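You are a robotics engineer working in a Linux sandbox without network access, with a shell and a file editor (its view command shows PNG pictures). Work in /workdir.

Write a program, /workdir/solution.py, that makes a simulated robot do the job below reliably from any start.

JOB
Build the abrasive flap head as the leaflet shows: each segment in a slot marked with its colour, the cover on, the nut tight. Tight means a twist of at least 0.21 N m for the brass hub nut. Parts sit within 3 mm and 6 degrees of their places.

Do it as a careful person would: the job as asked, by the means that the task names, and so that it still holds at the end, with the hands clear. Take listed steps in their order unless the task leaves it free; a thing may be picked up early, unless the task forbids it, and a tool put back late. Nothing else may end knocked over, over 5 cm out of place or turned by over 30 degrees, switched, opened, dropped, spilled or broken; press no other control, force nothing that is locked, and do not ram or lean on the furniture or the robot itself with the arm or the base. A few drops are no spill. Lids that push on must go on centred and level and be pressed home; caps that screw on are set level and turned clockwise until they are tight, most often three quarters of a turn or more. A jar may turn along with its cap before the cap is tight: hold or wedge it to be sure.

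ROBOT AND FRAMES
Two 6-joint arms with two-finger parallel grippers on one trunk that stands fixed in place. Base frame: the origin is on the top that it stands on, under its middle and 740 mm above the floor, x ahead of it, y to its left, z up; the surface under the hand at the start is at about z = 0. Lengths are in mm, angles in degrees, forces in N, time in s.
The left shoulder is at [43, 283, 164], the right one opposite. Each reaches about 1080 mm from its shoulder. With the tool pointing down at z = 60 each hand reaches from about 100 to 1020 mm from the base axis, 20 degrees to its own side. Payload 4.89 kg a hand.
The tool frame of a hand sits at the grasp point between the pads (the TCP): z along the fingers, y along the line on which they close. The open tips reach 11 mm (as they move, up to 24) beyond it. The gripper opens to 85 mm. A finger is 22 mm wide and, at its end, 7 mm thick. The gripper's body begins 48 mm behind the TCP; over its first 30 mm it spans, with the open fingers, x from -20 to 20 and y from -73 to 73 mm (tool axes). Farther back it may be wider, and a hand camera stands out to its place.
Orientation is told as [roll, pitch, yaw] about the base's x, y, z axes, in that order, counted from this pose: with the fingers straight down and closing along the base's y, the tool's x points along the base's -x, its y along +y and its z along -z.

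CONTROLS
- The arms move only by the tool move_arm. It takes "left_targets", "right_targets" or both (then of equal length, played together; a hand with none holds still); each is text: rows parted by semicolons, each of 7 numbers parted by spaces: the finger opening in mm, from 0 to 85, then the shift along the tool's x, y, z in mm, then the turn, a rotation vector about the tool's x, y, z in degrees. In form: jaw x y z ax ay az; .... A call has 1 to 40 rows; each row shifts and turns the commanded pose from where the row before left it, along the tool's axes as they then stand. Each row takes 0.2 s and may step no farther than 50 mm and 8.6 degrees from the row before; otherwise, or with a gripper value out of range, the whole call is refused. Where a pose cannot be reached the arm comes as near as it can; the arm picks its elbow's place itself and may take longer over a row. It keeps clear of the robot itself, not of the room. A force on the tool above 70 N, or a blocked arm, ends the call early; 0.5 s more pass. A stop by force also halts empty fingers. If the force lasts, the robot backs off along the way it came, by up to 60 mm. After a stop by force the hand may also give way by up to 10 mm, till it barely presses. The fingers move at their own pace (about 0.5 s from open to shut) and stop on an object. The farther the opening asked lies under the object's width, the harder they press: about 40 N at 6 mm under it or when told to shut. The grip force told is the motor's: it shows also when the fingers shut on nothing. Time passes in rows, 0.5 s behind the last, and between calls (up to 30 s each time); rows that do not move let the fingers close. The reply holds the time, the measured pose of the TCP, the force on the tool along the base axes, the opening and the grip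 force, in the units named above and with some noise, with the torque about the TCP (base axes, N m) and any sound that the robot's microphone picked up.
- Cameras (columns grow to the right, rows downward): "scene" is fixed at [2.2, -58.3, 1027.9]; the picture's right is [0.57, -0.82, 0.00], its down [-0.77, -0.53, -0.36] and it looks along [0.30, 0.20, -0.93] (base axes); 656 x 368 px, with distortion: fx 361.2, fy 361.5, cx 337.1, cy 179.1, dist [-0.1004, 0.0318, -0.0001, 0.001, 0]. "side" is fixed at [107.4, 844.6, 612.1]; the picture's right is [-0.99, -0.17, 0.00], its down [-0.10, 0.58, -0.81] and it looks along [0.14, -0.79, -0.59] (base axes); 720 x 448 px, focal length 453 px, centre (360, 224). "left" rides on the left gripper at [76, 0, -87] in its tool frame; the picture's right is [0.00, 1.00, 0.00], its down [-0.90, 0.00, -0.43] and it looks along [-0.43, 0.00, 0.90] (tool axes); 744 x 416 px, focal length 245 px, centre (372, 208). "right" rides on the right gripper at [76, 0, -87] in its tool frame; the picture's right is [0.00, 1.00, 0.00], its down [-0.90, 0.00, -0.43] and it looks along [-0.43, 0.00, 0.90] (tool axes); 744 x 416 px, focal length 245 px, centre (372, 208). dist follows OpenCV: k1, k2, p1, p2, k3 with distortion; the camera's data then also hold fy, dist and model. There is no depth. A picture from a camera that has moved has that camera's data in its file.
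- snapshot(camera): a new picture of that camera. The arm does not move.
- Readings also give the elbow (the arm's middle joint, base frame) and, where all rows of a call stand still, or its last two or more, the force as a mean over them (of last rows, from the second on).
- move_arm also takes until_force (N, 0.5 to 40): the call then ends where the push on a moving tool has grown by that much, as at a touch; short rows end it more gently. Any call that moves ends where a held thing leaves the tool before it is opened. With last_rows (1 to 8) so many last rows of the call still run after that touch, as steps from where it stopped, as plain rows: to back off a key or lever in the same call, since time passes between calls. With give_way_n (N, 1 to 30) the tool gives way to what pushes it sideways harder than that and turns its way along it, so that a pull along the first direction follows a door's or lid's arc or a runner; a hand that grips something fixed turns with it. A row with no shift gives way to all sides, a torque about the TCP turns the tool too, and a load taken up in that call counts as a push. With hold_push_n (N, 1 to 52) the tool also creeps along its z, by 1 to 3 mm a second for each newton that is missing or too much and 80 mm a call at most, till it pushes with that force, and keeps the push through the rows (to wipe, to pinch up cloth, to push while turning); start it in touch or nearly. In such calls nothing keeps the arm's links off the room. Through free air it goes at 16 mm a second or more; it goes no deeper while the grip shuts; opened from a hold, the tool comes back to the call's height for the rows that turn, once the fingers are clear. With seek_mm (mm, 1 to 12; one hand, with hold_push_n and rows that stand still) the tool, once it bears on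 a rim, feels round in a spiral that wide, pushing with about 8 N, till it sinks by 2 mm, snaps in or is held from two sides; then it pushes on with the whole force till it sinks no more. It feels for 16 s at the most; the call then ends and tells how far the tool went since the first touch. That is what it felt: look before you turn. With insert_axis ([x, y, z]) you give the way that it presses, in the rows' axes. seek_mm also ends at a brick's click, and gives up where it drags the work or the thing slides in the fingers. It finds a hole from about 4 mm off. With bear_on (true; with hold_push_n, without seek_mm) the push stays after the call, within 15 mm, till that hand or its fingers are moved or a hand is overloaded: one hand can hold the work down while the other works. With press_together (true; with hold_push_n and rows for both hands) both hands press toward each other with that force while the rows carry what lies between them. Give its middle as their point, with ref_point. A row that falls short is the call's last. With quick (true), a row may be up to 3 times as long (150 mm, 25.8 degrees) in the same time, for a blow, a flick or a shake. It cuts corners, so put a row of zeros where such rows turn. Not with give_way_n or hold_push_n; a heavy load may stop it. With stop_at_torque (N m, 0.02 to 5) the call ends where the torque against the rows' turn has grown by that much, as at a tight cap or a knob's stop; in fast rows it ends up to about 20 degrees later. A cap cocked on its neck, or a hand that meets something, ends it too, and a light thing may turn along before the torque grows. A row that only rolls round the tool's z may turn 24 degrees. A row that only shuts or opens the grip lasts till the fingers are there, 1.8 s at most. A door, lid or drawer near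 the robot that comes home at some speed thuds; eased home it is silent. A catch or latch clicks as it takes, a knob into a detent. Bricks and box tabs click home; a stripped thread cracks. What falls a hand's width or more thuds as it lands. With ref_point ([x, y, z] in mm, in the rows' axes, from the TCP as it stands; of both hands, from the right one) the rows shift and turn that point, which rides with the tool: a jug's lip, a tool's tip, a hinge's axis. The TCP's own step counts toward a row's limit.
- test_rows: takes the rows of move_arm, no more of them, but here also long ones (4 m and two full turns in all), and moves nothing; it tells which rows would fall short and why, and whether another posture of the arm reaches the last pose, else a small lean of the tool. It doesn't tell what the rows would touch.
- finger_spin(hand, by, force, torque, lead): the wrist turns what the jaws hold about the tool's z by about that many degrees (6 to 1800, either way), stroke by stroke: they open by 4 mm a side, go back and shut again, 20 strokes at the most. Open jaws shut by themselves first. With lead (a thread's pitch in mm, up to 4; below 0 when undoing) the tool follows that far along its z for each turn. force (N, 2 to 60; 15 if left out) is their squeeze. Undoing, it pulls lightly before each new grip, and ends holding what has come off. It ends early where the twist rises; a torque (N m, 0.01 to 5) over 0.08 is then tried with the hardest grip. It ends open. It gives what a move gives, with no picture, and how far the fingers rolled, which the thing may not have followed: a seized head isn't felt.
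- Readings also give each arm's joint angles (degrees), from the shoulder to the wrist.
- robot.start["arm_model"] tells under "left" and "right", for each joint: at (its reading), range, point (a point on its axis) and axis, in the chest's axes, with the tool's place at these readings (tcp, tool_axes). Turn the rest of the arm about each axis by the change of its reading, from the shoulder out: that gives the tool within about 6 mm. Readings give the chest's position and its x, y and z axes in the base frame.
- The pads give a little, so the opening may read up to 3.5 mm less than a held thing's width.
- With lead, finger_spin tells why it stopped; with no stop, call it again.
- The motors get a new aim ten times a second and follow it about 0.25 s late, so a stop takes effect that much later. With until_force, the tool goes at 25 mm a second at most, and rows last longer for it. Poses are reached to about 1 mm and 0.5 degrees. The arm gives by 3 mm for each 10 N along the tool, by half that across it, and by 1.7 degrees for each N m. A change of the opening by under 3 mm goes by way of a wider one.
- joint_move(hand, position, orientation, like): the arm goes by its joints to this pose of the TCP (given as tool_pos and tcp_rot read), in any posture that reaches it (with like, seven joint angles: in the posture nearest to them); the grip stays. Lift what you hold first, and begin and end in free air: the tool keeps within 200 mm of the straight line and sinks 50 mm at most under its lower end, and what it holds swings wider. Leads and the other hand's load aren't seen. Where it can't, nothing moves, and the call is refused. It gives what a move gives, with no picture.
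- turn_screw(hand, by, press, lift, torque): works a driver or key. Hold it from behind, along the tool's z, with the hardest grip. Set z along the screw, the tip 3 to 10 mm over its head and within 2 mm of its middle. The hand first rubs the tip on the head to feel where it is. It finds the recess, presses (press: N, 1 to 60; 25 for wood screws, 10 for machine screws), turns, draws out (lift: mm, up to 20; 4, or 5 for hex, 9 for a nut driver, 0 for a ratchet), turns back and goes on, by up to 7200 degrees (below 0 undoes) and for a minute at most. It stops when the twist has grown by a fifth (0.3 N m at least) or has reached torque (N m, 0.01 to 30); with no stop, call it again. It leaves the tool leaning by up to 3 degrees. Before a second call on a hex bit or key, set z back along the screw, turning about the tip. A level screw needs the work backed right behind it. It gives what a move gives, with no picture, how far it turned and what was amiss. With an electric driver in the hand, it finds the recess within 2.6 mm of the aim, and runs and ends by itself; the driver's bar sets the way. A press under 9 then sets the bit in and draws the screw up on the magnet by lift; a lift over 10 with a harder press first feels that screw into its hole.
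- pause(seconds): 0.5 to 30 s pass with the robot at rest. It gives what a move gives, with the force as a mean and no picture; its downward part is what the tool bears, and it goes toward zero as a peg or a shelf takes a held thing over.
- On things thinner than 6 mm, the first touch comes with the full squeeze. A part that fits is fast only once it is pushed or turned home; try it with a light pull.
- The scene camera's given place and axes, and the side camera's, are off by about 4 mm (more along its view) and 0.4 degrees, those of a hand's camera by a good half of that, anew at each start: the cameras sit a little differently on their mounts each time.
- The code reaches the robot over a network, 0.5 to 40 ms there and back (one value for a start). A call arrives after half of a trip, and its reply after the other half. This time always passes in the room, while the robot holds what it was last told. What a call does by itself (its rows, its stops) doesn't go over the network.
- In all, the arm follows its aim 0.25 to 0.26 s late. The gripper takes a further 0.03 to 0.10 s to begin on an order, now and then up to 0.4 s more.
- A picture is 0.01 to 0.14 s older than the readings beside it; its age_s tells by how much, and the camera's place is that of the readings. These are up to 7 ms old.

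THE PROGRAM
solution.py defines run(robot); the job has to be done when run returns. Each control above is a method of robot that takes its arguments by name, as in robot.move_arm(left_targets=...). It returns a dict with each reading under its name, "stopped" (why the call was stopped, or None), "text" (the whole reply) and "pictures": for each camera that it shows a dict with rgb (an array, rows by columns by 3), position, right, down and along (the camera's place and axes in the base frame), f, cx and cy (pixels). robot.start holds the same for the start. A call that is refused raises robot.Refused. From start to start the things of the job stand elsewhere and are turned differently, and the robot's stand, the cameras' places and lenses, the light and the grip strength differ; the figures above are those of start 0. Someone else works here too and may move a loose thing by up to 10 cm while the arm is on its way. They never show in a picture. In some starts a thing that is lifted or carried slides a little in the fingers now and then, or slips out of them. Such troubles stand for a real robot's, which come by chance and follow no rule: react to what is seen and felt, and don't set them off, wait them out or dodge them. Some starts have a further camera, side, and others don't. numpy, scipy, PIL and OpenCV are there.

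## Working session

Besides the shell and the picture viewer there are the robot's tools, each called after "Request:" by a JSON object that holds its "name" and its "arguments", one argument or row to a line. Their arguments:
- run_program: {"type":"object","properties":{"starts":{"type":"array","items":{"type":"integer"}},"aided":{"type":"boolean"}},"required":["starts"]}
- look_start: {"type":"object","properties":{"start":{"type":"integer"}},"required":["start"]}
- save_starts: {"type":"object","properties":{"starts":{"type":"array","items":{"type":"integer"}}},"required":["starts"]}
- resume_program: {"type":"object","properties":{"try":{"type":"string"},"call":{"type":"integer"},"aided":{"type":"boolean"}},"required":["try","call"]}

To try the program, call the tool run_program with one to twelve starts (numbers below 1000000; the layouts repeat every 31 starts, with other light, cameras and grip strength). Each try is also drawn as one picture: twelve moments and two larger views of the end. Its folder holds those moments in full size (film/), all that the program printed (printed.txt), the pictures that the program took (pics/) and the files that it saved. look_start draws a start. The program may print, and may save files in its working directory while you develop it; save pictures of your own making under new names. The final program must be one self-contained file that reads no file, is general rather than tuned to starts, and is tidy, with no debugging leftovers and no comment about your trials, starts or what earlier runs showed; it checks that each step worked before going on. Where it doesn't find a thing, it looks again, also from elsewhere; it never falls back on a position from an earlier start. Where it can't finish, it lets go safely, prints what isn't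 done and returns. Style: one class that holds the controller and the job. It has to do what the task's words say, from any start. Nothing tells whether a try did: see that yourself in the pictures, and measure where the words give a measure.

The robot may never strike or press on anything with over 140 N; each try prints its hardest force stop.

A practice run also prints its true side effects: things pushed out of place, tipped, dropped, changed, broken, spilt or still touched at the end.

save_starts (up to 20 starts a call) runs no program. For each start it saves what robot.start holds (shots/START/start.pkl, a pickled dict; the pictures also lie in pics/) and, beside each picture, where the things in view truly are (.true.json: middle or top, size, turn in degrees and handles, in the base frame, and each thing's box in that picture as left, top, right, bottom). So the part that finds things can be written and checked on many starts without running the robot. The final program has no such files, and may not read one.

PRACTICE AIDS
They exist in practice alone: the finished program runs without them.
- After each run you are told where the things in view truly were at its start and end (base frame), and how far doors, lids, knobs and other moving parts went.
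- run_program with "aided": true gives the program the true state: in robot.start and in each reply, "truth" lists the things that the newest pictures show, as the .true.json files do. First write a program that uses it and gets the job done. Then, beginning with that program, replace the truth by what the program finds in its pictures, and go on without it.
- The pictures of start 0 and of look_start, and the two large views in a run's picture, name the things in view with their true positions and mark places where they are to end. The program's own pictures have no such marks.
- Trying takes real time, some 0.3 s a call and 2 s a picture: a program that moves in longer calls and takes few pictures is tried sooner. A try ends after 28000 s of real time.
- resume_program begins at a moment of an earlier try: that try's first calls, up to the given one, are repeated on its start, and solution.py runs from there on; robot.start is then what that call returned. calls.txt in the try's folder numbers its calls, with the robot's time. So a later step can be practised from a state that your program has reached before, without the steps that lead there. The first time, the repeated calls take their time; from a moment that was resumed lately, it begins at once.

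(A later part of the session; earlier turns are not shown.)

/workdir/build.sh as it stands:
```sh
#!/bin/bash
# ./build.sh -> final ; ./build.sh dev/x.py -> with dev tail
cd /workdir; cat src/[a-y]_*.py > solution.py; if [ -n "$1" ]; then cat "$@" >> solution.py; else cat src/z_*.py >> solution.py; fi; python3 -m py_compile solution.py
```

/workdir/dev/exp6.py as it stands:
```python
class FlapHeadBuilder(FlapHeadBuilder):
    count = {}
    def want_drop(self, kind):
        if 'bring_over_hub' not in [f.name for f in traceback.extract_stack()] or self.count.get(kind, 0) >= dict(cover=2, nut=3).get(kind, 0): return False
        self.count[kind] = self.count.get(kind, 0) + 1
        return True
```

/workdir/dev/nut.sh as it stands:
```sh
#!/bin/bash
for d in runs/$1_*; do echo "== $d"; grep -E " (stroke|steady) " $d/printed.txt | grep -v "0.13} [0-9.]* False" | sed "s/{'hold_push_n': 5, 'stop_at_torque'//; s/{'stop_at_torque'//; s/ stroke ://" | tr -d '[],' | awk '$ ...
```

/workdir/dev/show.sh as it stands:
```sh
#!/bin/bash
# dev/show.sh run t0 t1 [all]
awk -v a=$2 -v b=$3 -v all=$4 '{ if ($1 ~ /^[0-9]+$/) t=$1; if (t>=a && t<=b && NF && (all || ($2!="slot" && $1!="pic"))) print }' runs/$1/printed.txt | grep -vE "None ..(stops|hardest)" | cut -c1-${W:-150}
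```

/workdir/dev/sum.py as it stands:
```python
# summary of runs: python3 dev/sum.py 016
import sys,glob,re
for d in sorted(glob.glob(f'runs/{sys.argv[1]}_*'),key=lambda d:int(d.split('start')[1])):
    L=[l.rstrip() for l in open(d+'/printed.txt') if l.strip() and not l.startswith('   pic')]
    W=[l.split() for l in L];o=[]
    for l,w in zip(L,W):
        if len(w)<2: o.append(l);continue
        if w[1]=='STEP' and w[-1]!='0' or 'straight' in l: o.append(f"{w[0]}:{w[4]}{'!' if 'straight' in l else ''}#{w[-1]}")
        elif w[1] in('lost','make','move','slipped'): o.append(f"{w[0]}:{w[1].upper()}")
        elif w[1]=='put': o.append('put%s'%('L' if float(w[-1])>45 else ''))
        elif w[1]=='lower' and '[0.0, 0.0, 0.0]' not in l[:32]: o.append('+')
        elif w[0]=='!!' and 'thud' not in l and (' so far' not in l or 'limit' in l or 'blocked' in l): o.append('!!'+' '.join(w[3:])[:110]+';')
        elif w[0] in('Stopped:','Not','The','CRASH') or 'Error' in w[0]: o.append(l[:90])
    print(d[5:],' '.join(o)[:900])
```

Request:
{"name": "run_program", "arguments": {
  "starts": [62,51,55,58,60,61,73,59],
  "aided": false
}}

```text
start 62: the program ran to its end; ended at 1132 s after 650 calls; force stops 0; side effects: none; picture: runs/030_start62/film.png
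truly, at the start (base frame, mm): slotted hub middle [165.0, 49.0, 40.0], turned 140.0 degrees; coarse abrasive segment middle [298.0, 401.0, 20.0], turned 112.0 degrees; medium abrasive segment middle [296.0, 258.0, 20.0], turned -180.0 degrees; fine abrasive segment middle [179.0, 385.0, 6.0], turned -6.0 degrees; coarse abrasive segment middle [362.0, -49.0, 20.0], turned 160.0 degrees; medium abrasive segment middle [193.0, 440.0, 6.0], turned 128.0 degrees; fine abrasive segment middle [436.0, -177.0, 20.0], turned 105.0 degrees; coarse abrasive segment middle [331.0, 57.0, 20.0], turned 52.0 degrees; medium abrasive segment middle [134.0, -204.0, 20.0], turned 62.0 degrees; fine abrasive segment middle [317.0, -286.0, 20.0], turned 126.0 degrees; hub cover middle [142.0, -102.0, 8.0], turned -157.0 degrees; brass hub nut middle [338.0, 183.0, 9.0], turned 89.0 degrees; flap head leaflet middle [574.0, 83.0, 133.0], turned -94.0 degrees; ribbed block middle [230.0, -220.0, 10.0], turned -90.0 degrees; ribbed block middle [220.0, 253.0, 10.0], turned -90.0 degrees
truly, at the end (base frame, mm): slotted hub middle [165.0, 49.0, 40.0], turned 141.0 degrees; coarse abrasive segment middle [193.0, 84.0, 30.0], turned 51.0 degrees; medium abrasive segment middle [127.0, 26.0, 30.0], turned -149.0 degrees; fine abrasive segment middle [136.0, 83.0, 30.0], turned 131.0 degrees; coarse abrasive segment middle [122.0, 56.0, 30.0], turned 171.0 degrees; medium abrasive segment middle [164.0, 93.0, 30.0], turned 91.0 degrees; fine abrasive segment middle [151.0, 7.0, 30.0], turned -109.0 degrees; coarse abrasive segment middle [181.0, 9.0, 30.0], turned -69.0 degrees; medium abrasive segment middle [204.0, 28.0, 30.0], turned -29.0 degrees; fine abrasive segment middle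 [209.0, 59.0, 30.0], turned 12.0 degrees; hub cover middle [165.0, 50.0, 58.0], turned 119.0 degrees; brass hub nut middle [165.0, 49.0, 75.0], turned -153.0 degrees

start 51: the program ran to its end; ended at 1058 s after 620 calls; force stops 0; side effects: none; picture: runs/030_start51/film.png
truly, at the start (base frame, mm): slotted hub middle [135.0, -1.0, 40.0], turned 81.0 degrees; coarse abrasive segment middle [414.0, 222.0, 20.0], turned -123.0 degrees; medium abrasive segment middle [231.0, -90.0, 20.0], turned -175.0 degrees; fine abrasive segment middle [371.0, 318.0, 20.0], turned 154.0 degrees; coarse abrasive segment middle [390.0, 72.0, 20.0], turned 85.0 degrees; medium abrasive segment middle [250.0, 426.0, 20.0], turned 34.0 degrees; fine abrasive segment middle [239.0, -338.0, 20.0], turned -38.0 degrees; coarse abrasive segment middle [298.0, 313.0, 20.0], turned 14.0 degrees; medium abrasive segment middle [413.0, -110.0, 20.0], turned 124.0 degrees; fine abrasive segment middle [305.0, -265.0, 20.0], turned -53.0 degrees; hub cover middle [399.0, -208.0, 8.0], turned -175.0 degrees; brass hub nut middle [413.0, 154.0, 9.0], turned 65.0 degrees; flap head leaflet middle [579.0, -41.0, 133.0], turned -94.0 degrees
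truly, at the end (base frame, mm): slotted hub middle [169.0, 15.0, 40.0], turned 80.0 degrees; coarse abrasive segment middle [154.0, 56.0, 30.0], turned 111.0 degrees; medium abrasive segment middle [170.0, -29.0, 30.0], turned -89.0 degrees; fine abrasive segment middle [185.0, 57.0, 30.0], turned 70.0 degrees; coarse abrasive segment middle [213.0, 8.0, 30.0], turned -9.0 degrees; medium abrasive segment middle [207.0, 37.0, 30.0], turned 31.0 degrees; fine abrasive segment middle [127.0, 6.0, 30.0], turned -169.0 degrees; coarse abrasive segment middle [142.0, -19.0, 30.0], turned -130.0 degrees; medium abrasive segment middle [131.0, 36.0, 30.0], turned 150.0 degrees; fine abrasive segment middle [198.0, -18.0, 30.0], turned -49.0 degrees; hub cover middle [170.0, 14.0, 58.0], turned -83.0 degrees; brass hub nut middle [169.0, 15.0, 75.0], turned 97.0 degrees

start 55: the program ran to its end; ended at 1337 s after 782 calls; force stops 0; side effects: none; picture: runs/030_start55/film.png
truly, at the start (base frame, mm): slotted hub middle [230.0, 64.0, 40.0], turned -120.0 degrees; coarse abrasive segment middle [408.0, 146.0, 20.0], turned 39.0 degrees; medium abrasive segment middle [378.0, 28.0, 20.0], turned -151.0 degrees; fine abrasive segment middle [326.0, 251.0, 20.0], turned 156.0 degrees; coarse abrasive segment middle [295.0, -266.0, 20.0], turned -55.0 degrees; medium abrasive segment middle [144.0, -58.0, 20.0], turned -144.0 degrees; fine abrasive segment middle [383.0, -35.0, 20.0], turned 19.0 degrees; coarse abrasive segment middle [177.0, 386.0, 20.0], turned 75.0 degrees; medium abrasive segment middle [291.0, -51.0, 20.0], turned 129.0 degrees; fine abrasive segment middle [234.0, -370.0, 20.0], turned -34.0 degrees; hub cover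 middle [403.0, -134.0, 8.0], turned 177.0 degrees; brass hub nut middle [307.0, 306.0, 9.0], turned 67.0 degrees; flap head leaflet middle [590.0, 84.0, 133.0], turned -85.0 degrees
truly, at the end (base frame, mm): slotted hub middle [167.0, 41.0, 40.0], turned -151.0 degrees; coarse abrasive segment middle [211.0, 40.0, 30.0], turned -1.0 degrees; medium abrasive segment middle [201.0, 69.0, 30.0], turned 39.0 degrees; fine abrasive segment middle [201.0, 12.0, 30.0], turned -41.0 degrees; coarse abrasive segment middle [143.0, 4.0, 30.0], turned -122.0 degrees; medium abrasive segment middle [126.0, 58.0, 30.0], turned 157.0 degrees; fine abrasive segment middle [176.0, 85.0, 30.0], turned 78.0 degrees; coarse abrasive segment middle [146.0, 81.0, 30.0], turned 118.0 degrees; medium abrasive segment middle [174.0, -3.0, 30.0], turned -82.0 degrees; fine abrasive segment middle [124.0, 28.0, 30.0], turned -162.0 degrees; hub cover middle [167.0, 41.0, 58.0], turned -145.0 degrees; brass hub nut middle [167.0, 41.0, 75.0], turned 65.0 degrees

start 58: the program ran to its end; ended at 809 s after 497 calls; force stops 0; side effects: none; picture: runs/030_start58/film.png
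truly, at the start (base frame, mm): slotted hub middle [303.0, -107.0, 40.0], turned -74.0 degrees; coarse abrasive segment middle [225.0, 482.0, 20.0], turned -96.0 degrees; medium abrasive segment middle [305.0, 376.0, 20.0], turned -87.0 degrees; fine abrasive segment middle [95.0, 191.0, 20.0], turned -123.0 degrees; coarse abrasive segment middle [256.0, -261.0, 20.0], turned -12.0 degrees; medium abrasive segment middle [332.0, 298.0, 20.0], turned -19.0 degrees; fine abrasive segment middle [95.0, -168.0, 20.0], turned 147.0 degrees; coarse abrasive segment middle [249.0, 278.0, 20.0], turned 87.0 degrees; medium abrasive segment middle [197.0, -285.0, 20.0], turned -122.0 degrees; fine abrasive segment middle [98.0, 35.0, 20.0], turned 101.0 degrees; hub cover middle [295.0, 102.0, 8.0], turned -6.0 degrees; brass hub nut middle [179.0, 1.0, 9.0], turned -62.0 degrees; flap head leaflet middle [539.0, 58.0, 133.0], turned -95.0 degrees
truly, at the end (base frame, mm): slotted hub middle [303.0, -107.0, 40.0], turned -93.0 degrees; coarse abrasive segment middle [328.0, -70.0, 30.0], turned 56.0 degrees; medium abrasive segment middle [269.0, -134.0, 30.0], turned -143.0 degrees; fine abrasive segment middle [345.0, -94.0, 30.0], turned 17.0 degrees; coarse abrasive segment middle [323.0, -145.0, 30.0], turned -62.0 degrees; medium abrasive segment middle [344.0, -124.0, 30.0], turned -23.0 degrees; fine abrasive segment middle [271.0, -77.0, 30.0], turned 137.0 degrees; coarse abrasive segment middle [260.0, -105.0, 30.0], turned 177.0 degrees; medium abrasive segment middle [298.0, -64.0, 30.0], turned 97.0 degrees; fine abrasive segment middle [293.0, -150.0, 30.0], turned -103.0 degrees; hub cover middle [303.0, -107.0, 58.0], turned 97.0 degrees; brass hub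 nut middle [303.0, -107.0, 75.0], turned -100.0 degrees

start 60: the program ran to its end; ended at 899 s after 537 calls; force stops 0; side effects: none; picture: runs/030_start60/film.png
truly, at the start (base frame, mm): slotted hub middle [262.0, 61.0, 40.0], turned -78.0 degrees; coarse abrasive segment middle [430.0, 184.0, 20.0], turned 90.0 degrees; medium abrasive segment middle [162.0, 287.0, 20.0], turned 30.0 degrees; fine abrasive segment middle [247.0, 424.0, 20.0], turned -129.0 degrees; coarse abrasive segment middle [392.0, -264.0, 20.0], turned 130.0 degrees; medium abrasive segment middle [318.0, 290.0, 20.0], turned -25.0 degrees; fine abrasive segment middle [161.0, 95.0, 20.0], turned 72.0 degrees; coarse abrasive segment middle [378.0, -28.0, 20.0], turned -13.0 degrees; medium abrasive segment middle [153.0, -67.0, 20.0], turned 128.0 degrees; fine abrasive segment middle [242.0, -379.0, 20.0], turned 123.0 degrees; hub cover middle [97.0, -248.0, 8.0], turned -38.0 degrees; brass hub nut middle [330.0, 236.0, 9.0], turned 104.0 degrees; flap head leaflet middle [579.0, -59.0, 133.0], turned -88.0 degrees; ribbed block middle [230.0, 260.0, 10.0], turned -90.0 degrees
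truly, at the end (base frame, mm): slotted hub middle [262.0, 62.0, 40.0], turned -79.0 degrees; coarse abrasive segment middle [276.0, 103.0, 30.0], turned 71.0 degrees; medium abrasive segment middle [235.0, 27.0, 30.0], turned -129.0 degrees; fine abrasive segment middle [263.0, 18.0, 30.0], turned -89.0 degrees; coarse abrasive segment middle [291.0, 30.0, 30.0], turned -49.0 degrees; medium abrasive segment middle [246.0, 104.0, 30.0], turned 111.0 degrees; fine abrasive segment middle [300.0, 84.0, 30.0], turned 30.0 degrees; coarse abrasive segment middle [219.0, 54.0, 30.0], turned -169.0 degrees; medium abrasive segment middle [307.0, 56.0, 30.0], turned -9.0 degrees; fine abrasive segment middle [223.0, 83.0, 30.0], turned 151.0 degrees; hub cover middle [262.0, 63.0, 58.0], turned 139.0 degrees; brass hub nut middle [262.0, 62.0, 75.0], turned 168.0 degrees

start 61: the program ran to its end; ended at 1552 s after 876 calls; force stops 0; side effects: none; picture: runs/030_start61/film.png
truly, at the start (base frame, mm): slotted hub middle [252.0, -21.0, 40.0], turned -85.0 degrees; coarse abrasive segment middle [355.0, 124.0, 20.0], turned -90.0 degrees; medium abrasive segment middle [290.0, 377.0, 20.0], turned -97.0 degrees; fine abrasive segment middle [155.0, 222.0, 20.0], turned -132.0 degrees; coarse abrasive segment middle [128.0, -222.0, 20.0], turned -6.0 degrees; medium abrasive segment middle [161.0, 120.0, 20.0], turned -43.0 degrees; fine abrasive segment middle [418.0, 20.0, 20.0], turned 141.0 degrees; coarse abrasive segment middle [165.0, 349.0, 20.0], turned -120.0 degrees; medium abrasive segment middle [161.0, -83.0, 20.0], turned -96.0 degrees; fine abrasive segment middle [278.0, -250.0, 20.0], turned 87.0 degrees; hub cover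 middle [396.0, -94.0, 8.0], turned -157.0 degrees; brass hub nut middle [321.0, 230.0, 9.0], turned -163.0 degrees; flap head leaflet middle [604.0, 64.0, 133.0], turned -93.0 degrees; ribbed block middle [191.0, -250.0, 10.0], turned -88.0 degrees; ribbed block middle [230.0, 260.0, 10.0], turned -90.0 degrees
truly, at the end (base frame, mm): slotted hub middle [251.0, -21.0, 40.0], turned -96.0 degrees; coarse abrasive segment middle [277.0, 14.0, 30.0], turned 53.0 degrees; medium abrasive segment middle [214.0, -46.0, 30.0], turned -146.0 degrees; fine abrasive segment middle [293.0, -11.0, 30.0], turned 13.0 degrees; coarse abrasive segment middle [269.0, -63.0, 30.0], turned -67.0 degrees; medium abrasive segment middle [248.0, 23.0, 30.0], turned 94.0 degrees; fine abrasive segment middle [239.0, -63.0, 30.0], turned -106.0 degrees; coarse abrasive segment middle [207.0, -17.0, 30.0], turned 174.0 degrees; medium abrasive segment middle [290.0, -41.0, 30.0], turned -28.0 degrees; fine abrasive segment middle [221.0, 11.0, 30.0], turned 134.0 degrees; hub cover middle [250.0, -21.0, 58.0], turned -174.0 degrees; brass hub nut middle [251.0, -21.0, 75.0], turned -145.0 degrees

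start 73: the program ran to its end; ended at 1045 s after 629 calls; force stops 0; side effects: none; picture: runs/030_start73/film.png
truly, at the start (base frame, mm): slotted hub middle [306.0, 213.0, 40.0], turned 82.0 degrees; coarse abrasive segment middle [117.0, 68.0, 32.0], turned 146.0 degrees; medium abrasive segment middle [210.0, -12.0, 20.0], turned -103.0 degrees; fine abrasive segment middle [240.0, 376.0, 20.0], turned -115.0 degrees; coarse abrasive segment middle [279.0, -186.0, 20.0], turned -75.0 degrees; medium abrasive segment middle [105.0, -105.0, 20.0], turned -77.0 degrees; fine abrasive segment middle [241.0, -400.0, 20.0], turned -137.0 degrees; coarse abrasive segment middle [283.0, 32.0, 20.0], turned 167.0 degrees; medium abrasive segment middle [317.0, -70.0, 20.0], turned 117.0 degrees; fine abrasive segment middle [87.0, -219.0, 20.0], turned 15.0 degrees; hub cover middle [330.0, -284.0, 8.0], turned 30.0 degrees; brass hub nut middle [19.0, 215.0, 9.0], turned -115.0 degrees; flap head leaflet middle [520.0, 20.0, 133.0], turned -100.0 degrees
truly, at the end (base frame, mm): slotted hub middle [308.0, 213.0, 40.0], turned 62.0 degrees; coarse abrasive segment middle [347.0, 192.0, 30.0], turned -28.0 degrees; medium abrasive segment middle [350.0, 222.0, 30.0], turned 12.0 degrees; fine abrasive segment middle [325.0, 172.0, 30.0], turned -68.0 degrees; coarse abrasive segment middle [306.0, 257.0, 30.0], turned 92.0 degrees; medium abrasive segment middle [278.0, 246.0, 30.0], turned 131.0 degrees; fine abrasive segment middle [265.0, 218.0, 30.0], turned 172.0 degrees; coarse abrasive segment middle [271.0, 189.0, 30.0], turned -148.0 degrees; medium abrasive segment middle [294.0, 171.0, 30.0], turned -109.0 degrees; fine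 abrasive segment middle [335.0, 248.0, 30.0], turned 52.0 degrees; hub cover middle [308.0, 212.0, 58.0], turned 70.0 degrees; brass hub nut middle [308.0, 213.0, 75.0], turned -135.0 degrees

start 59: the program ran to its end; ended at 1122 s after 648 calls; force stops 0; side effects: none; picture: runs/030_start59/film.png
truly, at the start (base frame, mm): slotted hub middle [369.0, -72.0, 40.0], turned -165.0 degrees; coarse abrasive segment middle [387.0, 226.0, 20.0], turned 124.0 degrees; medium abrasive segment middle [168.0, 68.0, 20.0], turned -120.0 degrees; fine abrasive segment middle [304.0, 344.0, 6.0], turned 124.0 degrees; coarse abrasive segment middle [254.0, -61.0, 20.0], turned -96.0 degrees; medium abrasive segment middle [301.0, 51.0, 20.0], turned 132.0 degrees; fine abrasive segment middle [228.0, -158.0, 20.0], turned -21.0 degrees; coarse abrasive segment middle [262.0, 99.0, 10.0], turned 69.0 degrees; medium abrasive segment middle [298.0, -321.0, 20.0], turned 136.0 degrees; fine abrasive segment middle [143.0, -109.0, 20.0], turned -93.0 degrees; hub cover middle [317.0, -213.0, 8.0], turned -164.0 degrees; brass hub nut middle [409.0, 117.0, 9.0], turned -95.0 degrees; flap head leaflet middle [593.0, -118.0, 133.0], turned -95.0 degrees; ribbed block middle [240.0, 237.0, 10.0], turned -84.0 degrees
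truly, at the end (base frame, mm): slotted hub middle [368.0, -70.0, 40.0], turned -171.0 degrees; coarse abrasive segment middle [360.0, -26.0, 30.0], turned 100.0 degrees; medium abrasive segment middle [409.0, -55.0, 30.0], turned 20.0 degrees; fine abrasive segment middle [389.0, -32.0, 30.0], turned 60.0 degrees; coarse abrasive segment middle [334.0, -97.0, 30.0], turned -141.0 degrees; medium abrasive segment middle [334.0, -41.0, 30.0], turned 139.0 degrees; fine abrasive segment middle [389.0, -108.0, 30.0], turned -60.0 degrees; coarse abrasive segment middle [409.0, -85.0, 30.0], turned -20.0 degrees; medium abrasive segment middle [359.0, -112.0, 30.0], turned -101.0 degrees; fine abrasive segment middle [323.0, -69.0, 30.0], turned 179.0 degrees; hub cover middle [367.0, -69.0, 58.0], turned -111.0 degrees; brass hub nut middle [368.0, -70.0, 75.0], turned -1.0 degrees
```

```bash
cd /workdir; python3 dev/sum.py 030; dev/nut.sh 030; ls runs/030_start61; grep -l "truly" runs/030_start61/*.txt
```

```text
030_start51 92:MAKE 112:MOVE 120:red#1 put 156:red#2 206:MAKE 218:MOVE 225:red#1 !!488.1 stopped in row 4 (right hand): the held thing left the tool; the commanded pose is now the measured one ; 505:blue#1 putL 608:blue#1 put 676:blue#2 The flap head is built.
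030_start55 95:MAKE 104:red#1 144:MAKE 160:MOVE 168:red#1 put 206:red#2 243:red#3 putL 284:red#4 put 342:red#5 505:green#1 putL !!600.7 stopped in row 5 (right hand): the held thing left the tool; the commanded pose is now the measured one ; 618:green#1 put 696:green#2 814:blue#1 866:blue#1 putL 908:blue#2 put 969:blue#3 The flap head is built.
030_start58 The flap head is built.
030_start59 136:red#1 put !!223.8 stopped in row 19 (left hand): the held thing left the tool; the commanded pose is now the measured one ; 241:red#1 put 310:red#2 put 433:green#1 put 724:blue#1 put 809:cover#1 The flap head is built.
030_start60 put 342:green#1 put 428:blue#1 The flap head is built.
030_start61 put 100:red#1 put 188:red#1 put !!227.3 stopped in row 3 (left hand): the held thing left the tool; the commanded pose is now the measured one {; 244:red#2 putL 295:red#3 put 348:red#4 438:red#1 putL !!472.5 stopped in row 17 (left hand): the held thing left the tool; the commanded pose is now the measured one ; 498:red#2 !!538.3 stopped in row 8 (right hand): the held thing left the tool; the commanded pose is now the measured one ; 563:red#3 632:red#4 put 708:red#5 !!1038.9 stopped in row 11 (left hand): the held thing left the tool; the commanded pose is now the measured one; 1056:blue#1 1065:blue#2 putL 1102:blue#3 put 1161:blue#4 1248:cover#1 The flap head is built.
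030_start62 put 348:green#1 418:blue#1 505:blue#1 540:blue#2 617:blue#1 652:blue#2 putL 703:blue#3 put 772:blue#4 + + The flap head is built.
030_start73 186:red#1 194:red#2 putL 238:red#3 put 293:red#4 put 481:green#1 put 781:nut#1 The flap head is built.
== runs/030_start51
0.13} 70.20 True dz-0.77 other-0.2 nut hub | 0.38} 17.10 True dz-0.7 other1.5 nut hub | 0.38} 59.70 False dz-0.9 other16.5 nut hub | 0.38} 59.90 False dz-0.8 other16.6 nut hub | 0.32} 20.30 True dz-0.8 other1.5 nut hub | 0.28} 20.40 True dz-1.0 other1.1 nut hub | 
== runs/030_start55
0.13} 131.80 True dz-0.12 other0.4 nut hub | 0.38} 16.00 True dz0.61 other1.9 nut hub | 0.38} 19.30 True dz0.61 other1.4 nut hub | 0.38} 0.70 True dz0.61 other1.3 nut hub | 
== runs/030_start58
0.13} 106.90 True dz-1.2 other-0.3 nut hub | 0.38} 20.10 True dz-0.43 other0.2 nut hub | 0.38} 1.80 True dz-0.53 other0.8 nut hub | 0.38} 22.70 True dz-0.53 other0.9 nut hub | 
== runs/030_start59
0.13} 90.60 True dz-1.17 other0.0 nut hub | 0.38} 14.50 True dz-0.52 other1.4 nut hub | 0.38} 14.90 True dz-0.62 other1.4 nut hub | 0.38} 16.10 True dz-0.52 other1.6 nut hub | 
== runs/030_start60
0.13} 95.00 True dz0.05 other0.2 nut hub | 0.38} 40.20 True dz-1.59 other0.8 nut hub | 0.38} 9.70 True dz-0.49 other0.9 nut hub | 0.38} 11.10 True dz0.21 other0.9 nut hub | 
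== runs/030_start61
0.13} 107.30 True dz0.2 other0.3 nut hub | 0.38} 14.00 True dz-0.15 other0.9 nut hub | 0.38} 3.70 True dz-0.45 other1.5 nut hub | 0.38} 3.70 True dz0.95 other1.4 nut hub | 
== runs/030_start62
0.13} 94.10 True dz0.03 other-0.3 nut hub | 0.38} 15.50 True dz-0.13 other1.9 nut hub | 0.38} 18.40 True dz-0.83 other1.7 nut hub | 0.38} 1.80 True dz-0.43 other1.0 nut hub | 
== runs/030_start73
0.13} 108.90 True dz-0.4 other-0.2 nut hub | 0.38} 16.30 True dz0.44 other1.3 nut hub | 0.38} 13.10 True dz0.34 other1.7 nut hub | 0.38} 12.60 True dz0.44 other0.8 nut hub | 
calls.txt
film
film.png
log.pkl
pics
printed.txt
solution.py
```

View /workdir/runs/030_start61/film.png

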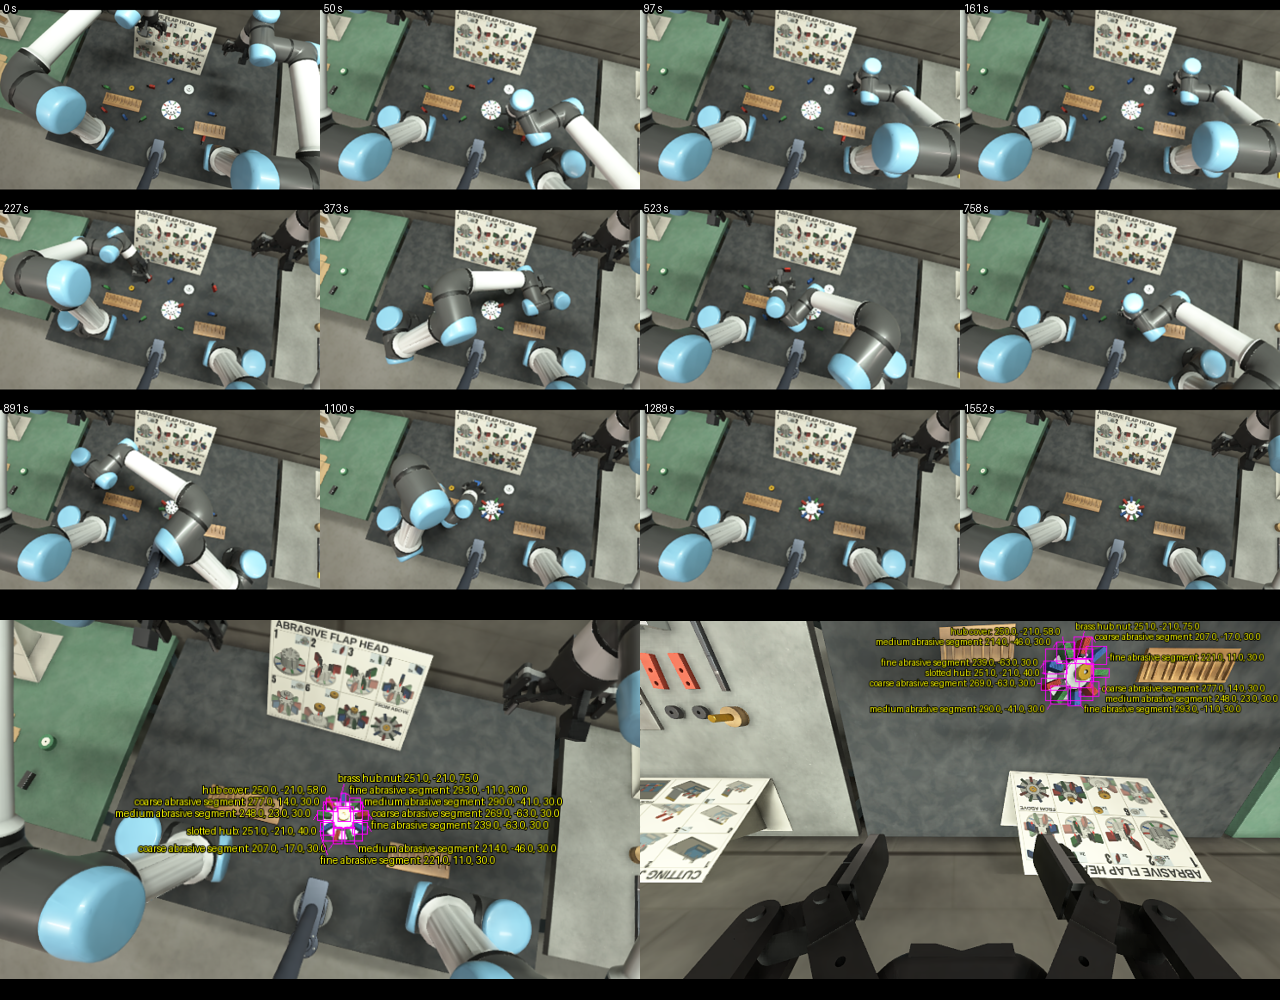

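```bash
cd /workdir; for s in 61 51 55 59; do echo == $s; grep -E " pick | closed |left the tool| grip |touched" runs/030_start$s/printed.txt | grep -B3 "left the tool" | cut -c1-150; done
```

```text
== 61
170 grip 0.60 0.07
202 pick left red 50.00 68.00 24.70 [172.72, 344.88, 28.76] slant 45.00 [0.0, -1.0, 0.0]
217 closed 49.70 35.10 [0.9, 1.7, -0.2] [0.66, 0.38, 0.18]
   !! call 135 227.3 stopped in row 3 (left hand): the held thing left the tool; the commanded pose is now the measured one {}
--
420 closed 12.30 35.10 [0.2, -0.2, 0.6] [-0.0, 0.11, -1.02]
442 pick left red 39.00 57.00 54.73 [413.46, 120.01, 26.1] slant 45.00 [-0.71, -0.0, 0.71]
465 closed 38.90 35.20 [-0.6, -0.7, 0.6] [0.59, -0.66, -0.55]
   !! call 262 472.5 stopped in row 17 (left hand): the held thing left the tool; the commanded pose is now the measured one {}
502 pick right red 50.00 68.00 56.42 [431.86, 173.85, 28.76] slant 45.00 [0.0, 1.0, 0.0]
534 closed 50.10 34.90 [0.9, 0.5, 0.3] [0.22, 0.32, 0.45]
   !! call 293 538.3 stopped in row 8 (right hand): the held thing left the tool; the commanded pose is now the measured one {}
--
990 grip 0.30 0.66
1018 pick left blue 12.40 30.40 20.17 [142.88, 209.02, 33.69] slant 30.00 [-0.87, -0.0, -0.5]
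1033 closed 12.10 35.20 [-0.1, -0.6, 0.2] [1.37, -0.22, -0.04]
   !! call 587 1038.9 stopped in row 11 (left hand): the held thing left the tool; the commanded pose is now the measured one {}
== 51
446 grip 0.35 0.72
471 pick right blue 12.40 30.40 12.36 [310.76, -272.19, 35.88] slant 0.00 [-1.0, 0.0, 0.0]
484 closed 11.90 20.60 [0.3, 0.0, 0.1] [-0.4, -0.38, -0.32]
   !! call 316 488.1 stopped in row 4 (right hand): the held thing left the tool; the commanded pose is now the measured one {}
== 55
191 closed 49.90 42.30 [-0.3, 0.0, 0.4] [-0.54, -0.5, -1.59]
211 pick left red 12.40 30.40 7.50 [400.08, 394.05, 35.88] slant 0.00 [-1.0, 0.0, 0.0]
222 closed 11.90 41.70 [-0.5, -0.1, -0.4] [0.03, -0.94, -0.52]
   !! call 158 227.4 stopped in row 8 (left hand): the held thing left the tool; the commanded pose is now the measured one {'heard': 'thud'}
--
462 pick right green 12.40 30.40 10.52 [370.03, 22.95, 35.88] slant 0.00 [-1.0, 0.0, 0.0]
478 touched [0.26, -0.11, 1.68]
480 closed 11.90 42.20 [-1.0, -0.3, 0.9] [0.3, 0.03, 0.68]
   !! call 309 484.6 stopped in row 7 (right hand): the held thing left the tool; the commanded pose is now the measured one {'heard': 'thud'}
--
531 grip 0.00 0.55
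557 pick right green 50.00 68.00 53.05 [351.79, 46.54, 28.76] slant 45.00 [0.0, 1.0, 0.0]
589 closed 50.20 42.10 [1.2, -0.4, 0.8] [0.68, 0.18, 0.06]
   !! call 367 600.7 stopped in row 5 (right hand): the held thing left the tool; the commanded pose is now the measured one {}
--
781 pick left blue 12.40 30.40 9.61 [391.97, -31.98, 35.88] slant 0.00 [-1.0, 0.0, 0.0]
790 touched [-0.94, 0.72, 1.48]
792 closed 11.90 41.00 [0.3, 0.6, -0.6] [-0.62, 0.73, -0.22]
   !! call 487 797.5 stopped in row 11 (left hand): the held thing left the tool; the commanded pose is now the measured one {'heard': 'thud'}
== 59
165 grip 0.08 0.73
193 pick left red 50.00 58.00 36.14 [266.41, 89.85, 24.2] slant 45.00 [0.0, 1.0, -0.0]
216 closed 50.00 25.50 [-0.5, -0.3, -0.2] [0.23, 0.11, 0.09]
   !! call 137 223.8 stopped in row 19 (left hand): the held thing left the tool; the commanded pose is now the measured one {}
```

```bash
cd /workdir && dev/show.sh 030_start62 400 800 | cut -c1-130
```

```text
413 pre 0.72 [0.23, 0.0, 0.04]
416 touched [0.67, -0.33, -9.16]
418 STEP put a blue segment in 1
429 measure blue 0.94 True [433.92, -168.44, 19.5] 105 0
429 pick right blue 12.40 30.40 8.65 [433.92, -168.44, 35.88] slant 0.00 [-1.0, -0.0, -0.0]
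440 pre 0.96 [0.14, -0.25, 0.0]
445 closed 12.10 40.20 [0.3, 0.6, -0.8] [-0.65, -0.45, -0.22]
456 hub 0.79 [-0.08, 0.07] 0.06
456 grip 0.10 0.57
465 lower [0.0, 0.0, 0.0] -0.20 [0.3, -0.7, -0.7] [-0.27, -0.65]
472 hub 0.75 [-0.17, -0.12] -0.07
472 hub 0.75 [0.31, 0.17] 0.03
472 STEP put a blue segment in 0
484 measure blue 0.96 True [188.17, 384.15, 6.0] -6 90
484 pick right blue 39.00 47.00 37.13 [191.89, 383.77, 26.93] slant 15.00 [0.97, -0.0, -0.26]
500 pre 0.66 [-0.04, 0.0, 0.34]
503 touched [-0.22, -0.3, -8.82]
505 STEP put a blue segment in 1
520 measure blue 0.93 True [187.72, 384.17, 6.0] -6 90
520 pick right blue 39.00 47.00 39.56 [194.9, 383.44, 26.42] slant 30.00 [-0.87, -0.0, -0.5]
536 pre 0.90 [0.56, -0.0, -0.43]
539 touched [0.29, 0.05, -11.13]
540 STEP put a blue segment in 2
548 measure blue 0.95 True [312.05, -278.31, 19.5] 126 0
548 pick right blue 12.40 30.40 13.52 [312.05, -278.31, 35.88] slant 0.00 [-1.0, -0.0, 0.0]
555 pre 0.96 [0.47, 0.07, 0.0]
560 closed 11.80 39.50 [-0.7, -0.8, -0.4] [-0.98, -0.82, -0.32]
568 hub 0.79 [0.09, -0.0] 0.08
568 grip 0.06 0.43
578 lower [0.0, 0.0, 0.0] -0.20 [-0.3, -0.5, 1.5] [0.88, 0.63]
584 hub 0.82 [0.01, 0.11] -0.08
584 hub 0.77 [0.22, -0.02] 0.13
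584 STEP put a blue segment in 0
596 measure blue 0.96 True [187.99, 383.99, 6.0] -5 90
596 pick right blue 39.00 47.00 36.99 [191.71, 383.64, 26.93] slant 15.00 [0.97, 0.0, -0.26]
611 pre 0.63 [-0.13, 0.0, -0.09]
615 touched [0.32, 0.03, -8.96]
617 STEP put a blue segment in 1
632 measure blue 0.92 True [187.83, 384.21, 6.0] -6 90
632 pick right blue 39.00 47.00 39.25 [195.01, 383.5, 26.42] slant 30.00 [-0.87, -0.0, -0.5]
647 pre 0.88 [0.25, -0.0, -0.24]
650 touched [-0.12, 0.69, -11.25]
652 STEP put a blue segment in 2
666 measure blue 0.91 True [188.01, 383.95, 6.0] -5 90
666 pick left blue 39.00 57.00 53.07 [180.24, 384.69, 25.13] slant 45.00 [0.71, -0.0, -0.71]
682 pre 0.88 [-0.26, -0.0, -0.23]
687 closed 39.10 40.40 [-0.1, -1.1, 0.3] [0.41, -0.03, -1.07]
691 put down 81.77 [340.0, 5.0, 6.0] 90.00
700 down 15.10
703 STEP put a blue segment in 3
708 measure blue 0.96 True [344.96, 7.11, 6.0] -150 90
718 chamfer 0 -25 0.99 -0.57
727 chamfer 180 -10 0.98 -2.50
727 pick left blue 50.00 68.00 29.17 [357.54, 3.62, 24.2] slant 45.00 [-0.0, -1.0, 0.0]
750 pre 0.76 [0.01, 0.0, -0.9]
756 closed 49.90 39.70 [1.0, -0.5, 0.3] [-0.21, 0.16, -0.35]
759 put down 21.40 [340.0, 5.0, 19.5] 0.00
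769 down -0.46
772 STEP put a blue segment in 4
776 measure blue 0.93 True [339.96, 4.46, 19.5] -61 0
776 pick right blue 12.40 30.40 11.10 [339.96, 4.46, 35.88] slant 0.00 [-1.0, -0.0, 0.0]
786 pre 0.97 [0.24, -0.37, 0.0]
791 closed 11.80 40.00 [0.1, -0.2, -0.1] [-0.01, 0.28, -0.02]
```

```bash
cd /workdir && sed -i "s/elif w\[0\]=='!!' and 'thud' not in l and/elif 'left the tool' in l: o.append('SLIP(%s)'%w[3])\n        elif w[0]=='!!' and 'thud' not in l and/" dev/sum.py && cat > dev/slips.py <<'EOF'
import glob,sys,collections
P=collections.Counter();S=collections.Counter()
for d in sorted(glob.glob('runs/*/printed.txt')):
    n=int(d[5:8])
    if n<int(sys.argv[1]): continue
    kind=None;picks=0;o=[]
    for l in open(d):
        w=l.split()
        if len(w)>3 and w[1]=='pick': kind=w[3]
        if len(w)>3 and w[1]=='closed' and kind: picks+=1;P[kind]+=1;tc=float(w[0]);k2=kind;kind=None
        if 'left the tool' in l and w[0]=='!!': S[k2]+=1;o.append('%s+%.0fs'%(k2,float(w[3])-tc))
        if len(w)>3 and w[1]=='grip' and float(w[2])>float(w[3])+.2: o.append('slid:'+k2)
    if picks: print(d[5:-12],picks,*o,end=' | ')
print();print(P,S)
EOF
python3 dev/slips.py 14
```

```text
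Traceback (most recent call last):
  File "/workdir/dev/slips.py", line 12, in <module>
    if len(w)>3 and w[1]=='grip' and float(w[2])>float(w[3])+.2: o.append('slid:'+k2)
                                                 ~~~~~^^^^^^
ValueError: could not convert string to float: '[0.6,'
```

```bash
cd /workdir && sed -i "s/if len(w)>3 and w\[1\]=='grip'/if len(w)==4 and w[1]=='grip'/" dev/slips.py && python3 dev/slips.py 14
```

```text
014_start28 17 | 014_start5 16 | 014_start9 12 | 016_start0 9 | 016_start1 15 | 016_start2 15 | 016_start3 5 | 016_start4 12 | 016_start5 12 | 016_start6 13 | 016_start7 17 red+13s red+6s | 021_start0 11 | 021_start3 16 blue+11s | 021_start7 14 slid:red slid:blue | 021_start9 11 | 022_start0 2 | 023_start12 13 | 023_start18 12 | 023_start20 11 slid:red red+16s | 023_start21 14 | 023_start22 14 | 023_start26 16 slid:red | 024_start10 4 | 024_start25 5 | 024_start5 12 | 025_start10 26 | 025_start25 30 slid:green slid:green blue+4s slid:blue blue+10s | 025_start5 29 slid:cover | 026_start10 3 | 026_start25 4 | 026_start5 5 | 026_start9 4 | 027_start13 16 slid:red slid:green | 027_start14 19 | 027_start15 21 green+5s slid:green green+8s slid:blue | 027_start8 16 | 028_start16 24 | 028_start17 22 slid:red | 028_start19 20 green+6s nut+8s | 028_start23 20 slid:green | 030_start51 15 slid:red blue+4s | 030_start55 21 red+5s green+5s green+12s blue+6s | 030_start58 11 | 030_start59 17 red+8s slid:cover | 030_start60 13 slid:green slid:blue | 030_start61 24 slid:red slid:red red+10s red+8s red+4s blue+6s | 030_start62 14 | 030_start73 16 red+5s slid:green | 
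Counter({'red': 189, 'green': 188, 'blue': 168, 'cover': 76, 'nut': 67}) Counter({'red': 9, 'blue': 6, 'green': 5, 'nut': 1})
```

```bash
cd /workdir && rm -rf /tmp/round/cover*_0_8.pkl; ./build.sh dev/tail.py dev/slip.py dev/exp6.py
```

```text
(no output)
```

Request:
{"name": "run_program", "arguments": {
  "starts": [36,40,41,56,27,29],
  "aided": true
}}

```text
start 36: the program ran to its end; ended at 1821 s after 1118 calls; force stops 0; side effects: none; picture: runs/031_start36/film.png
truly, at the start (base frame, mm): slotted hub middle [257.0, 47.0, 40.0], turned -99.0 degrees; coarse abrasive segment middle [251.0, 153.0, 20.0], turned -18.0 degrees; medium abrasive segment middle [130.0, -120.0, 20.0], turned 11.0 degrees; fine abrasive segment middle [432.0, 213.0, 20.0], turned -115.0 degrees; coarse abrasive segment middle [298.0, -86.0, 20.0], turned -50.0 degrees; medium abrasive segment middle [167.0, 33.0, 20.0], turned 84.0 degrees; fine abrasive segment middle [402.0, -46.0, 20.0], turned 139.0 degrees; coarse abrasive segment middle [317.0, 404.0, 20.0], turned 154.0 degrees; medium abrasive segment middle [166.0, -281.0, 20.0], turned -32.0 degrees; fine abrasive segment middle [328.0, -299.0, 20.0], turned -155.0 degrees; hub cover middle [402.0, -209.0, 8.0], turned 168.0 degrees; brass hub nut middle [342.0, 262.0, 9.0], turned -131.0 degrees; flap head leaflet middle [569.0, -120.0, 133.0], turned -93.0 degrees; ribbed block middle [230.0, -220.0, 10.0], turned -90.0 degrees
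truly, at the end (base frame, mm): slotted hub middle [257.0, 48.0, 40.0], turned -103.0 degrees; coarse abrasive segment middle [287.0, 80.0, 30.0], turned 46.0 degrees; medium abrasive segment middle [217.0, 29.0, 30.0], turned -157.0 degrees; fine abrasive segment middle [302.0, 53.0, 30.0], turned 6.0 degrees; coarse abrasive segment middle [214.0, 59.0, 30.0], turned 167.0 degrees; medium abrasive segment middle [260.0, 92.0, 30.0], turned 86.0 degrees; fine abrasive segment middle [239.0, 8.0, 30.0], turned -114.0 degrees; coarse abrasive segment middle [270.0, 6.0, 30.0], turned -74.0 degrees; medium abrasive segment middle [294.0, 23.0, 30.0], turned -34.0 degrees; fine abrasive segment middle [230.0, 84.0, 30.0], turned 126.0 degrees; hub cover middle [257.0, 47.0, 58.0], turned -14.0 degrees; brass hub nut middle [257.0, 48.0, 75.0], turned -5.0 degrees

start 40: the program ran to its end; ended at 1619 s after 1015 calls; force stops 0; side effects: none; picture: runs/031_start40/film.png
truly, at the start (base frame, mm): slotted hub middle [355.0, -199.0, 40.0], turned -171.0 degrees; coarse abrasive segment middle [301.0, 48.0, 20.0], turned -178.0 degrees; medium abrasive segment middle [328.0, -1.0, 20.0], turned -91.0 degrees; fine abrasive segment middle [275.0, 339.0, 20.0], turned -117.0 degrees; coarse abrasive segment middle [210.0, -189.0, 20.0], turned 98.0 degrees; medium abrasive segment middle [325.0, 168.0, 20.0], turned 174.0 degrees; fine abrasive segment middle [225.0, -42.0, 20.0], turned 38.0 degrees; coarse abrasive segment middle [394.0, 134.0, 20.0], turned 168.0 degrees; medium abrasive segment middle [361.0, -363.0, 20.0], turned 169.0 degrees; fine abrasive segment middle [168.0, -250.0, 20.0], turned -135.0 degrees; hub cover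 middle [140.0, -62.0, 8.0], turned -11.0 degrees; brass hub nut middle [124.0, 99.0, 9.0], turned -85.0 degrees; flap head leaflet middle [560.0, -3.0, 133.0], turned -82.0 degrees; ribbed block middle [230.0, -320.0, 10.0], turned -90.0 degrees
truly, at the end (base frame, mm): slotted hub middle [355.0, -200.0, 40.0], turned -171.0 degrees; coarse abrasive segment middle [321.0, -228.0, 30.0], turned -141.0 degrees; medium abrasive segment middle [346.0, -243.0, 30.0], turned -101.0 degrees; fine abrasive segment middle [310.0, -200.0, 30.0], turned 180.0 degrees; coarse abrasive segment middle [348.0, -157.0, 30.0], turned 99.0 degrees; medium abrasive segment middle [397.0, -186.0, 30.0], turned 19.0 degrees; fine abrasive segment middle [376.0, -239.0, 30.0], turned -61.0 degrees; coarse abrasive segment middle [395.0, -216.0, 30.0], turned -21.0 degrees; medium abrasive segment middle [321.0, -172.0, 30.0], turned 139.0 degrees; fine abrasive segment middle [377.0, -163.0, 30.0], turned 60.0 degrees; hub cover middle [355.0, -201.0, 58.0], turned 164.0 degrees; brass hub nut middle [355.0, -200.0, 75.0], turned -174.0 degrees

start 41: the program ran to its end; ended at 2078 s after 1151 calls; force stops 0; side effects: none; picture: runs/031_start41/film.png
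truly, at the start (base frame, mm): slotted hub middle [240.0, -42.0, 40.0], turned 90.0 degrees; coarse abrasive segment middle [354.0, 26.0, 20.0], turned -141.0 degrees; medium abrasive segment middle [147.0, -130.0, 20.0], turned -159.0 degrees; fine abrasive segment middle [154.0, 252.0, 20.0], turned 115.0 degrees; coarse abrasive segment middle [132.0, -75.0, 20.0], turned 53.0 degrees; medium abrasive segment middle [156.0, 127.0, 20.0], turned 76.0 degrees; fine abrasive segment middle [320.0, -218.0, 20.0], turned 132.0 degrees; coarse abrasive segment middle [323.0, 198.0, 20.0], turned -12.0 degrees; medium abrasive segment middle [317.0, -354.0, 20.0], turned 94.0 degrees; fine abrasive segment middle [260.0, -184.0, 20.0], turned -14.0 degrees; hub cover middle [390.0, -387.0, 8.0], turned 3.0 degrees; brass hub nut middle [404.0, -225.0, 9.0], turned 134.0 degrees; flap head leaflet middle [587.0, -200.0, 133.0], turned -89.0 degrees; ribbed block middle [254.0, 142.0, 10.0], turned -96.0 degrees
truly, at the end (base frame, mm):

start 56: the program ran to its end; ended at 1605 s after 995 calls; force stops 0; side effects: none; picture: runs/031_start56/film.png
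truly, at the start (base frame, mm): slotted hub middle [234.0, -36.0, 40.0], turned 65.0 degrees; coarse abrasive segment middle [103.0, 85.0, 20.0], turned 112.0 degrees; medium abrasive segment middle [276.0, -183.0, 20.0], turned 42.0 degrees; fine abrasive segment middle [296.0, 260.0, 20.0], turned 176.0 degrees; coarse abrasive segment middle [368.0, -46.0, 20.0], turned 152.0 degrees; medium abrasive segment middle [332.0, 126.0, 20.0], turned 65.0 degrees; fine abrasive segment middle [330.0, -374.0, 20.0], turned -41.0 degrees; coarse abrasive segment middle [95.0, -88.0, 20.0], turned -130.0 degrees; medium abrasive segment middle [181.0, -203.0, 20.0], turned -40.0 degrees; fine abrasive segment middle [364.0, -163.0, 20.0], turned 80.0 degrees; hub cover middle [315.0, -261.0, 8.0], turned -153.0 degrees; brass hub nut middle [372.0, 59.0, 9.0], turned -158.0 degrees; flap head leaflet middle [537.0, -202.0, 133.0], turned -91.0 degrees; ribbed block middle [180.0, -320.0, 10.0], turned -90.0 degrees
truly, at the end (base frame, mm): slotted hub middle [153.0, -35.0, 40.0], turned 58.0 degrees; coarse abrasive segment middle [190.0, -58.0, 30.0], turned -31.0 degrees; medium abrasive segment middle [196.0, -28.0, 30.0], turned 8.0 degrees; fine abrasive segment middle [182.0, -3.0, 30.0], turned 48.0 degrees; coarse abrasive segment middle [154.0, 8.0, 30.0], turned 88.0 degrees; medium abrasive segment middle [136.0, -77.0, 30.0], turned -112.0 degrees; fine abrasive segment middle [167.0, -77.0, 30.0], turned -72.0 degrees; coarse abrasive segment middle [114.0, -57.0, 30.0], turned -151.0 degrees; medium abrasive segment middle [126.0, -1.0, 30.0], turned 128.0 degrees; fine abrasive segment middle [110.0, -27.0, 30.0], turned 169.0 degrees; hub cover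 middle [153.0, -36.0, 58.0], turned -85.0 degrees; brass hub nut middle [153.0, -35.0, 75.0], turned -82.0 degrees

start 27: the program ran to its end; ended at 2393 s after 1212 calls; force stops 2, the hardest at 70 N; side effects: none; picture: runs/031_start27/film.png
truly, at the start (base frame, mm): slotted hub middle [303.0, -107.0, 40.0], turned -74.0 degrees; coarse abrasive segment middle [225.0, 482.0, 20.0], turned -96.0 degrees; medium abrasive segment middle [305.0, 376.0, 20.0], turned -87.0 degrees; fine abrasive segment middle [95.0, 191.0, 20.0], turned -123.0 degrees; coarse abrasive segment middle [256.0, -261.0, 20.0], turned -12.0 degrees; medium abrasive segment middle [332.0, 298.0, 20.0], turned -19.0 degrees; fine abrasive segment middle [95.0, -168.0, 20.0], turned 147.0 degrees; coarse abrasive segment middle [249.0, 278.0, 20.0], turned 87.0 degrees; medium abrasive segment middle [197.0, -285.0, 20.0], turned -122.0 degrees; fine abrasive segment middle [98.0, 35.0, 20.0], turned 101.0 degrees; hub cover middle [295.0, 102.0, 8.0], turned -6.0 degrees; brass hub nut middle [179.0, 1.0, 9.0], turned -62.0 degrees; flap head leaflet middle [539.0, 58.0, 133.0], turned -95.0 degrees
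truly, at the end (base frame, mm): slotted hub middle [303.0, -108.0, 40.0], turned -74.0 degrees; coarse abrasive segment middle [313.0, -66.0, 30.0], turned 76.0 degrees; medium abrasive segment middle [279.0, -145.0, 30.0], turned -124.0 degrees; fine abrasive segment middle [262.0, -90.0, 30.0], turned 156.0 degrees; coarse abrasive segment middle [335.0, -139.0, 30.0], turned -44.0 degrees; medium abrasive segment middle [347.0, -111.0, 30.0], turned -3.0 degrees; fine abrasive segment middle [308.0, -152.0, 30.0], turned -84.0 degrees; coarse abrasive segment middle [260.0, -121.0, 30.0], turned -164.0 degrees; medium abrasive segment middle [284.0, -68.0, 30.0], turned 116.0 degrees; fine abrasive segment middle [339.0, -81.0, 30.0], turned 37.0 degrees; hub cover middle [303.0, -107.0, 58.0], turned -42.0 degrees; brass hub nut middle [328.0, 212.0, 16.0], turned 151.0 degrees

start 29: the program ran to its end; ended at 1553 s after 999 calls; force stops 0; side effects: none; picture: runs/031_start29/film.png
truly, at the start (base frame, mm): slotted hub middle [262.0, 61.0, 40.0], turned -78.0 degrees; coarse abrasive segment middle [430.0, 184.0, 20.0], turned 90.0 degrees; medium abrasive segment middle [162.0, 287.0, 20.0], turned 30.0 degrees; fine abrasive segment middle [247.0, 424.0, 20.0], turned -129.0 degrees; coarse abrasive segment middle [392.0, -264.0, 20.0], turned 130.0 degrees; medium abrasive segment middle [318.0, 290.0, 20.0], turned -25.0 degrees; fine abrasive segment middle [161.0, 95.0, 20.0], turned 72.0 degrees; coarse abrasive segment middle [378.0, -28.0, 20.0], turned -13.0 degrees; medium abrasive segment middle [153.0, -67.0, 20.0], turned 128.0 degrees; fine abrasive segment middle [242.0, -379.0, 20.0], turned 123.0 degrees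; hub cover middle [97.0, -248.0, 8.0], turned -38.0 degrees; brass hub nut middle [330.0, 236.0, 9.0], turned 104.0 degrees; flap head leaflet middle [579.0, -59.0, 133.0], turned -88.0 degrees
truly, at the end (base frame, mm): slotted hub middle [288.0, -22.0, 40.0], turned -80.0 degrees; coarse abrasive segment middle [302.0, 19.0, 30.0], turned 70.0 degrees; medium abrasive segment middle [260.0, -56.0, 30.0], turned -130.0 degrees; fine abrasive segment middle [288.0, -66.0, 30.0], turned -90.0 degrees; coarse abrasive segment middle [244.0, -30.0, 30.0], turned -170.0 degrees; medium abrasive segment middle [273.0, 18.0, 30.0], turned 110.0 degrees; fine abrasive segment middle [326.0, -1.0, 30.0], turned 30.0 degrees; coarse abrasive segment middle [317.0, -56.0, 30.0], turned -50.0 degrees; medium abrasive segment middle [331.0, -31.0, 30.0], turned -11.0 degrees; fine abrasive segment middle [250.0, 1.0, 30.0], turned 147.0 degrees; hub cover middle [288.0, -22.0, 58.0], turned 150.0 degrees; brass hub nut middle [105.0, -215.0, 16.0], turned -128.0 degrees
```

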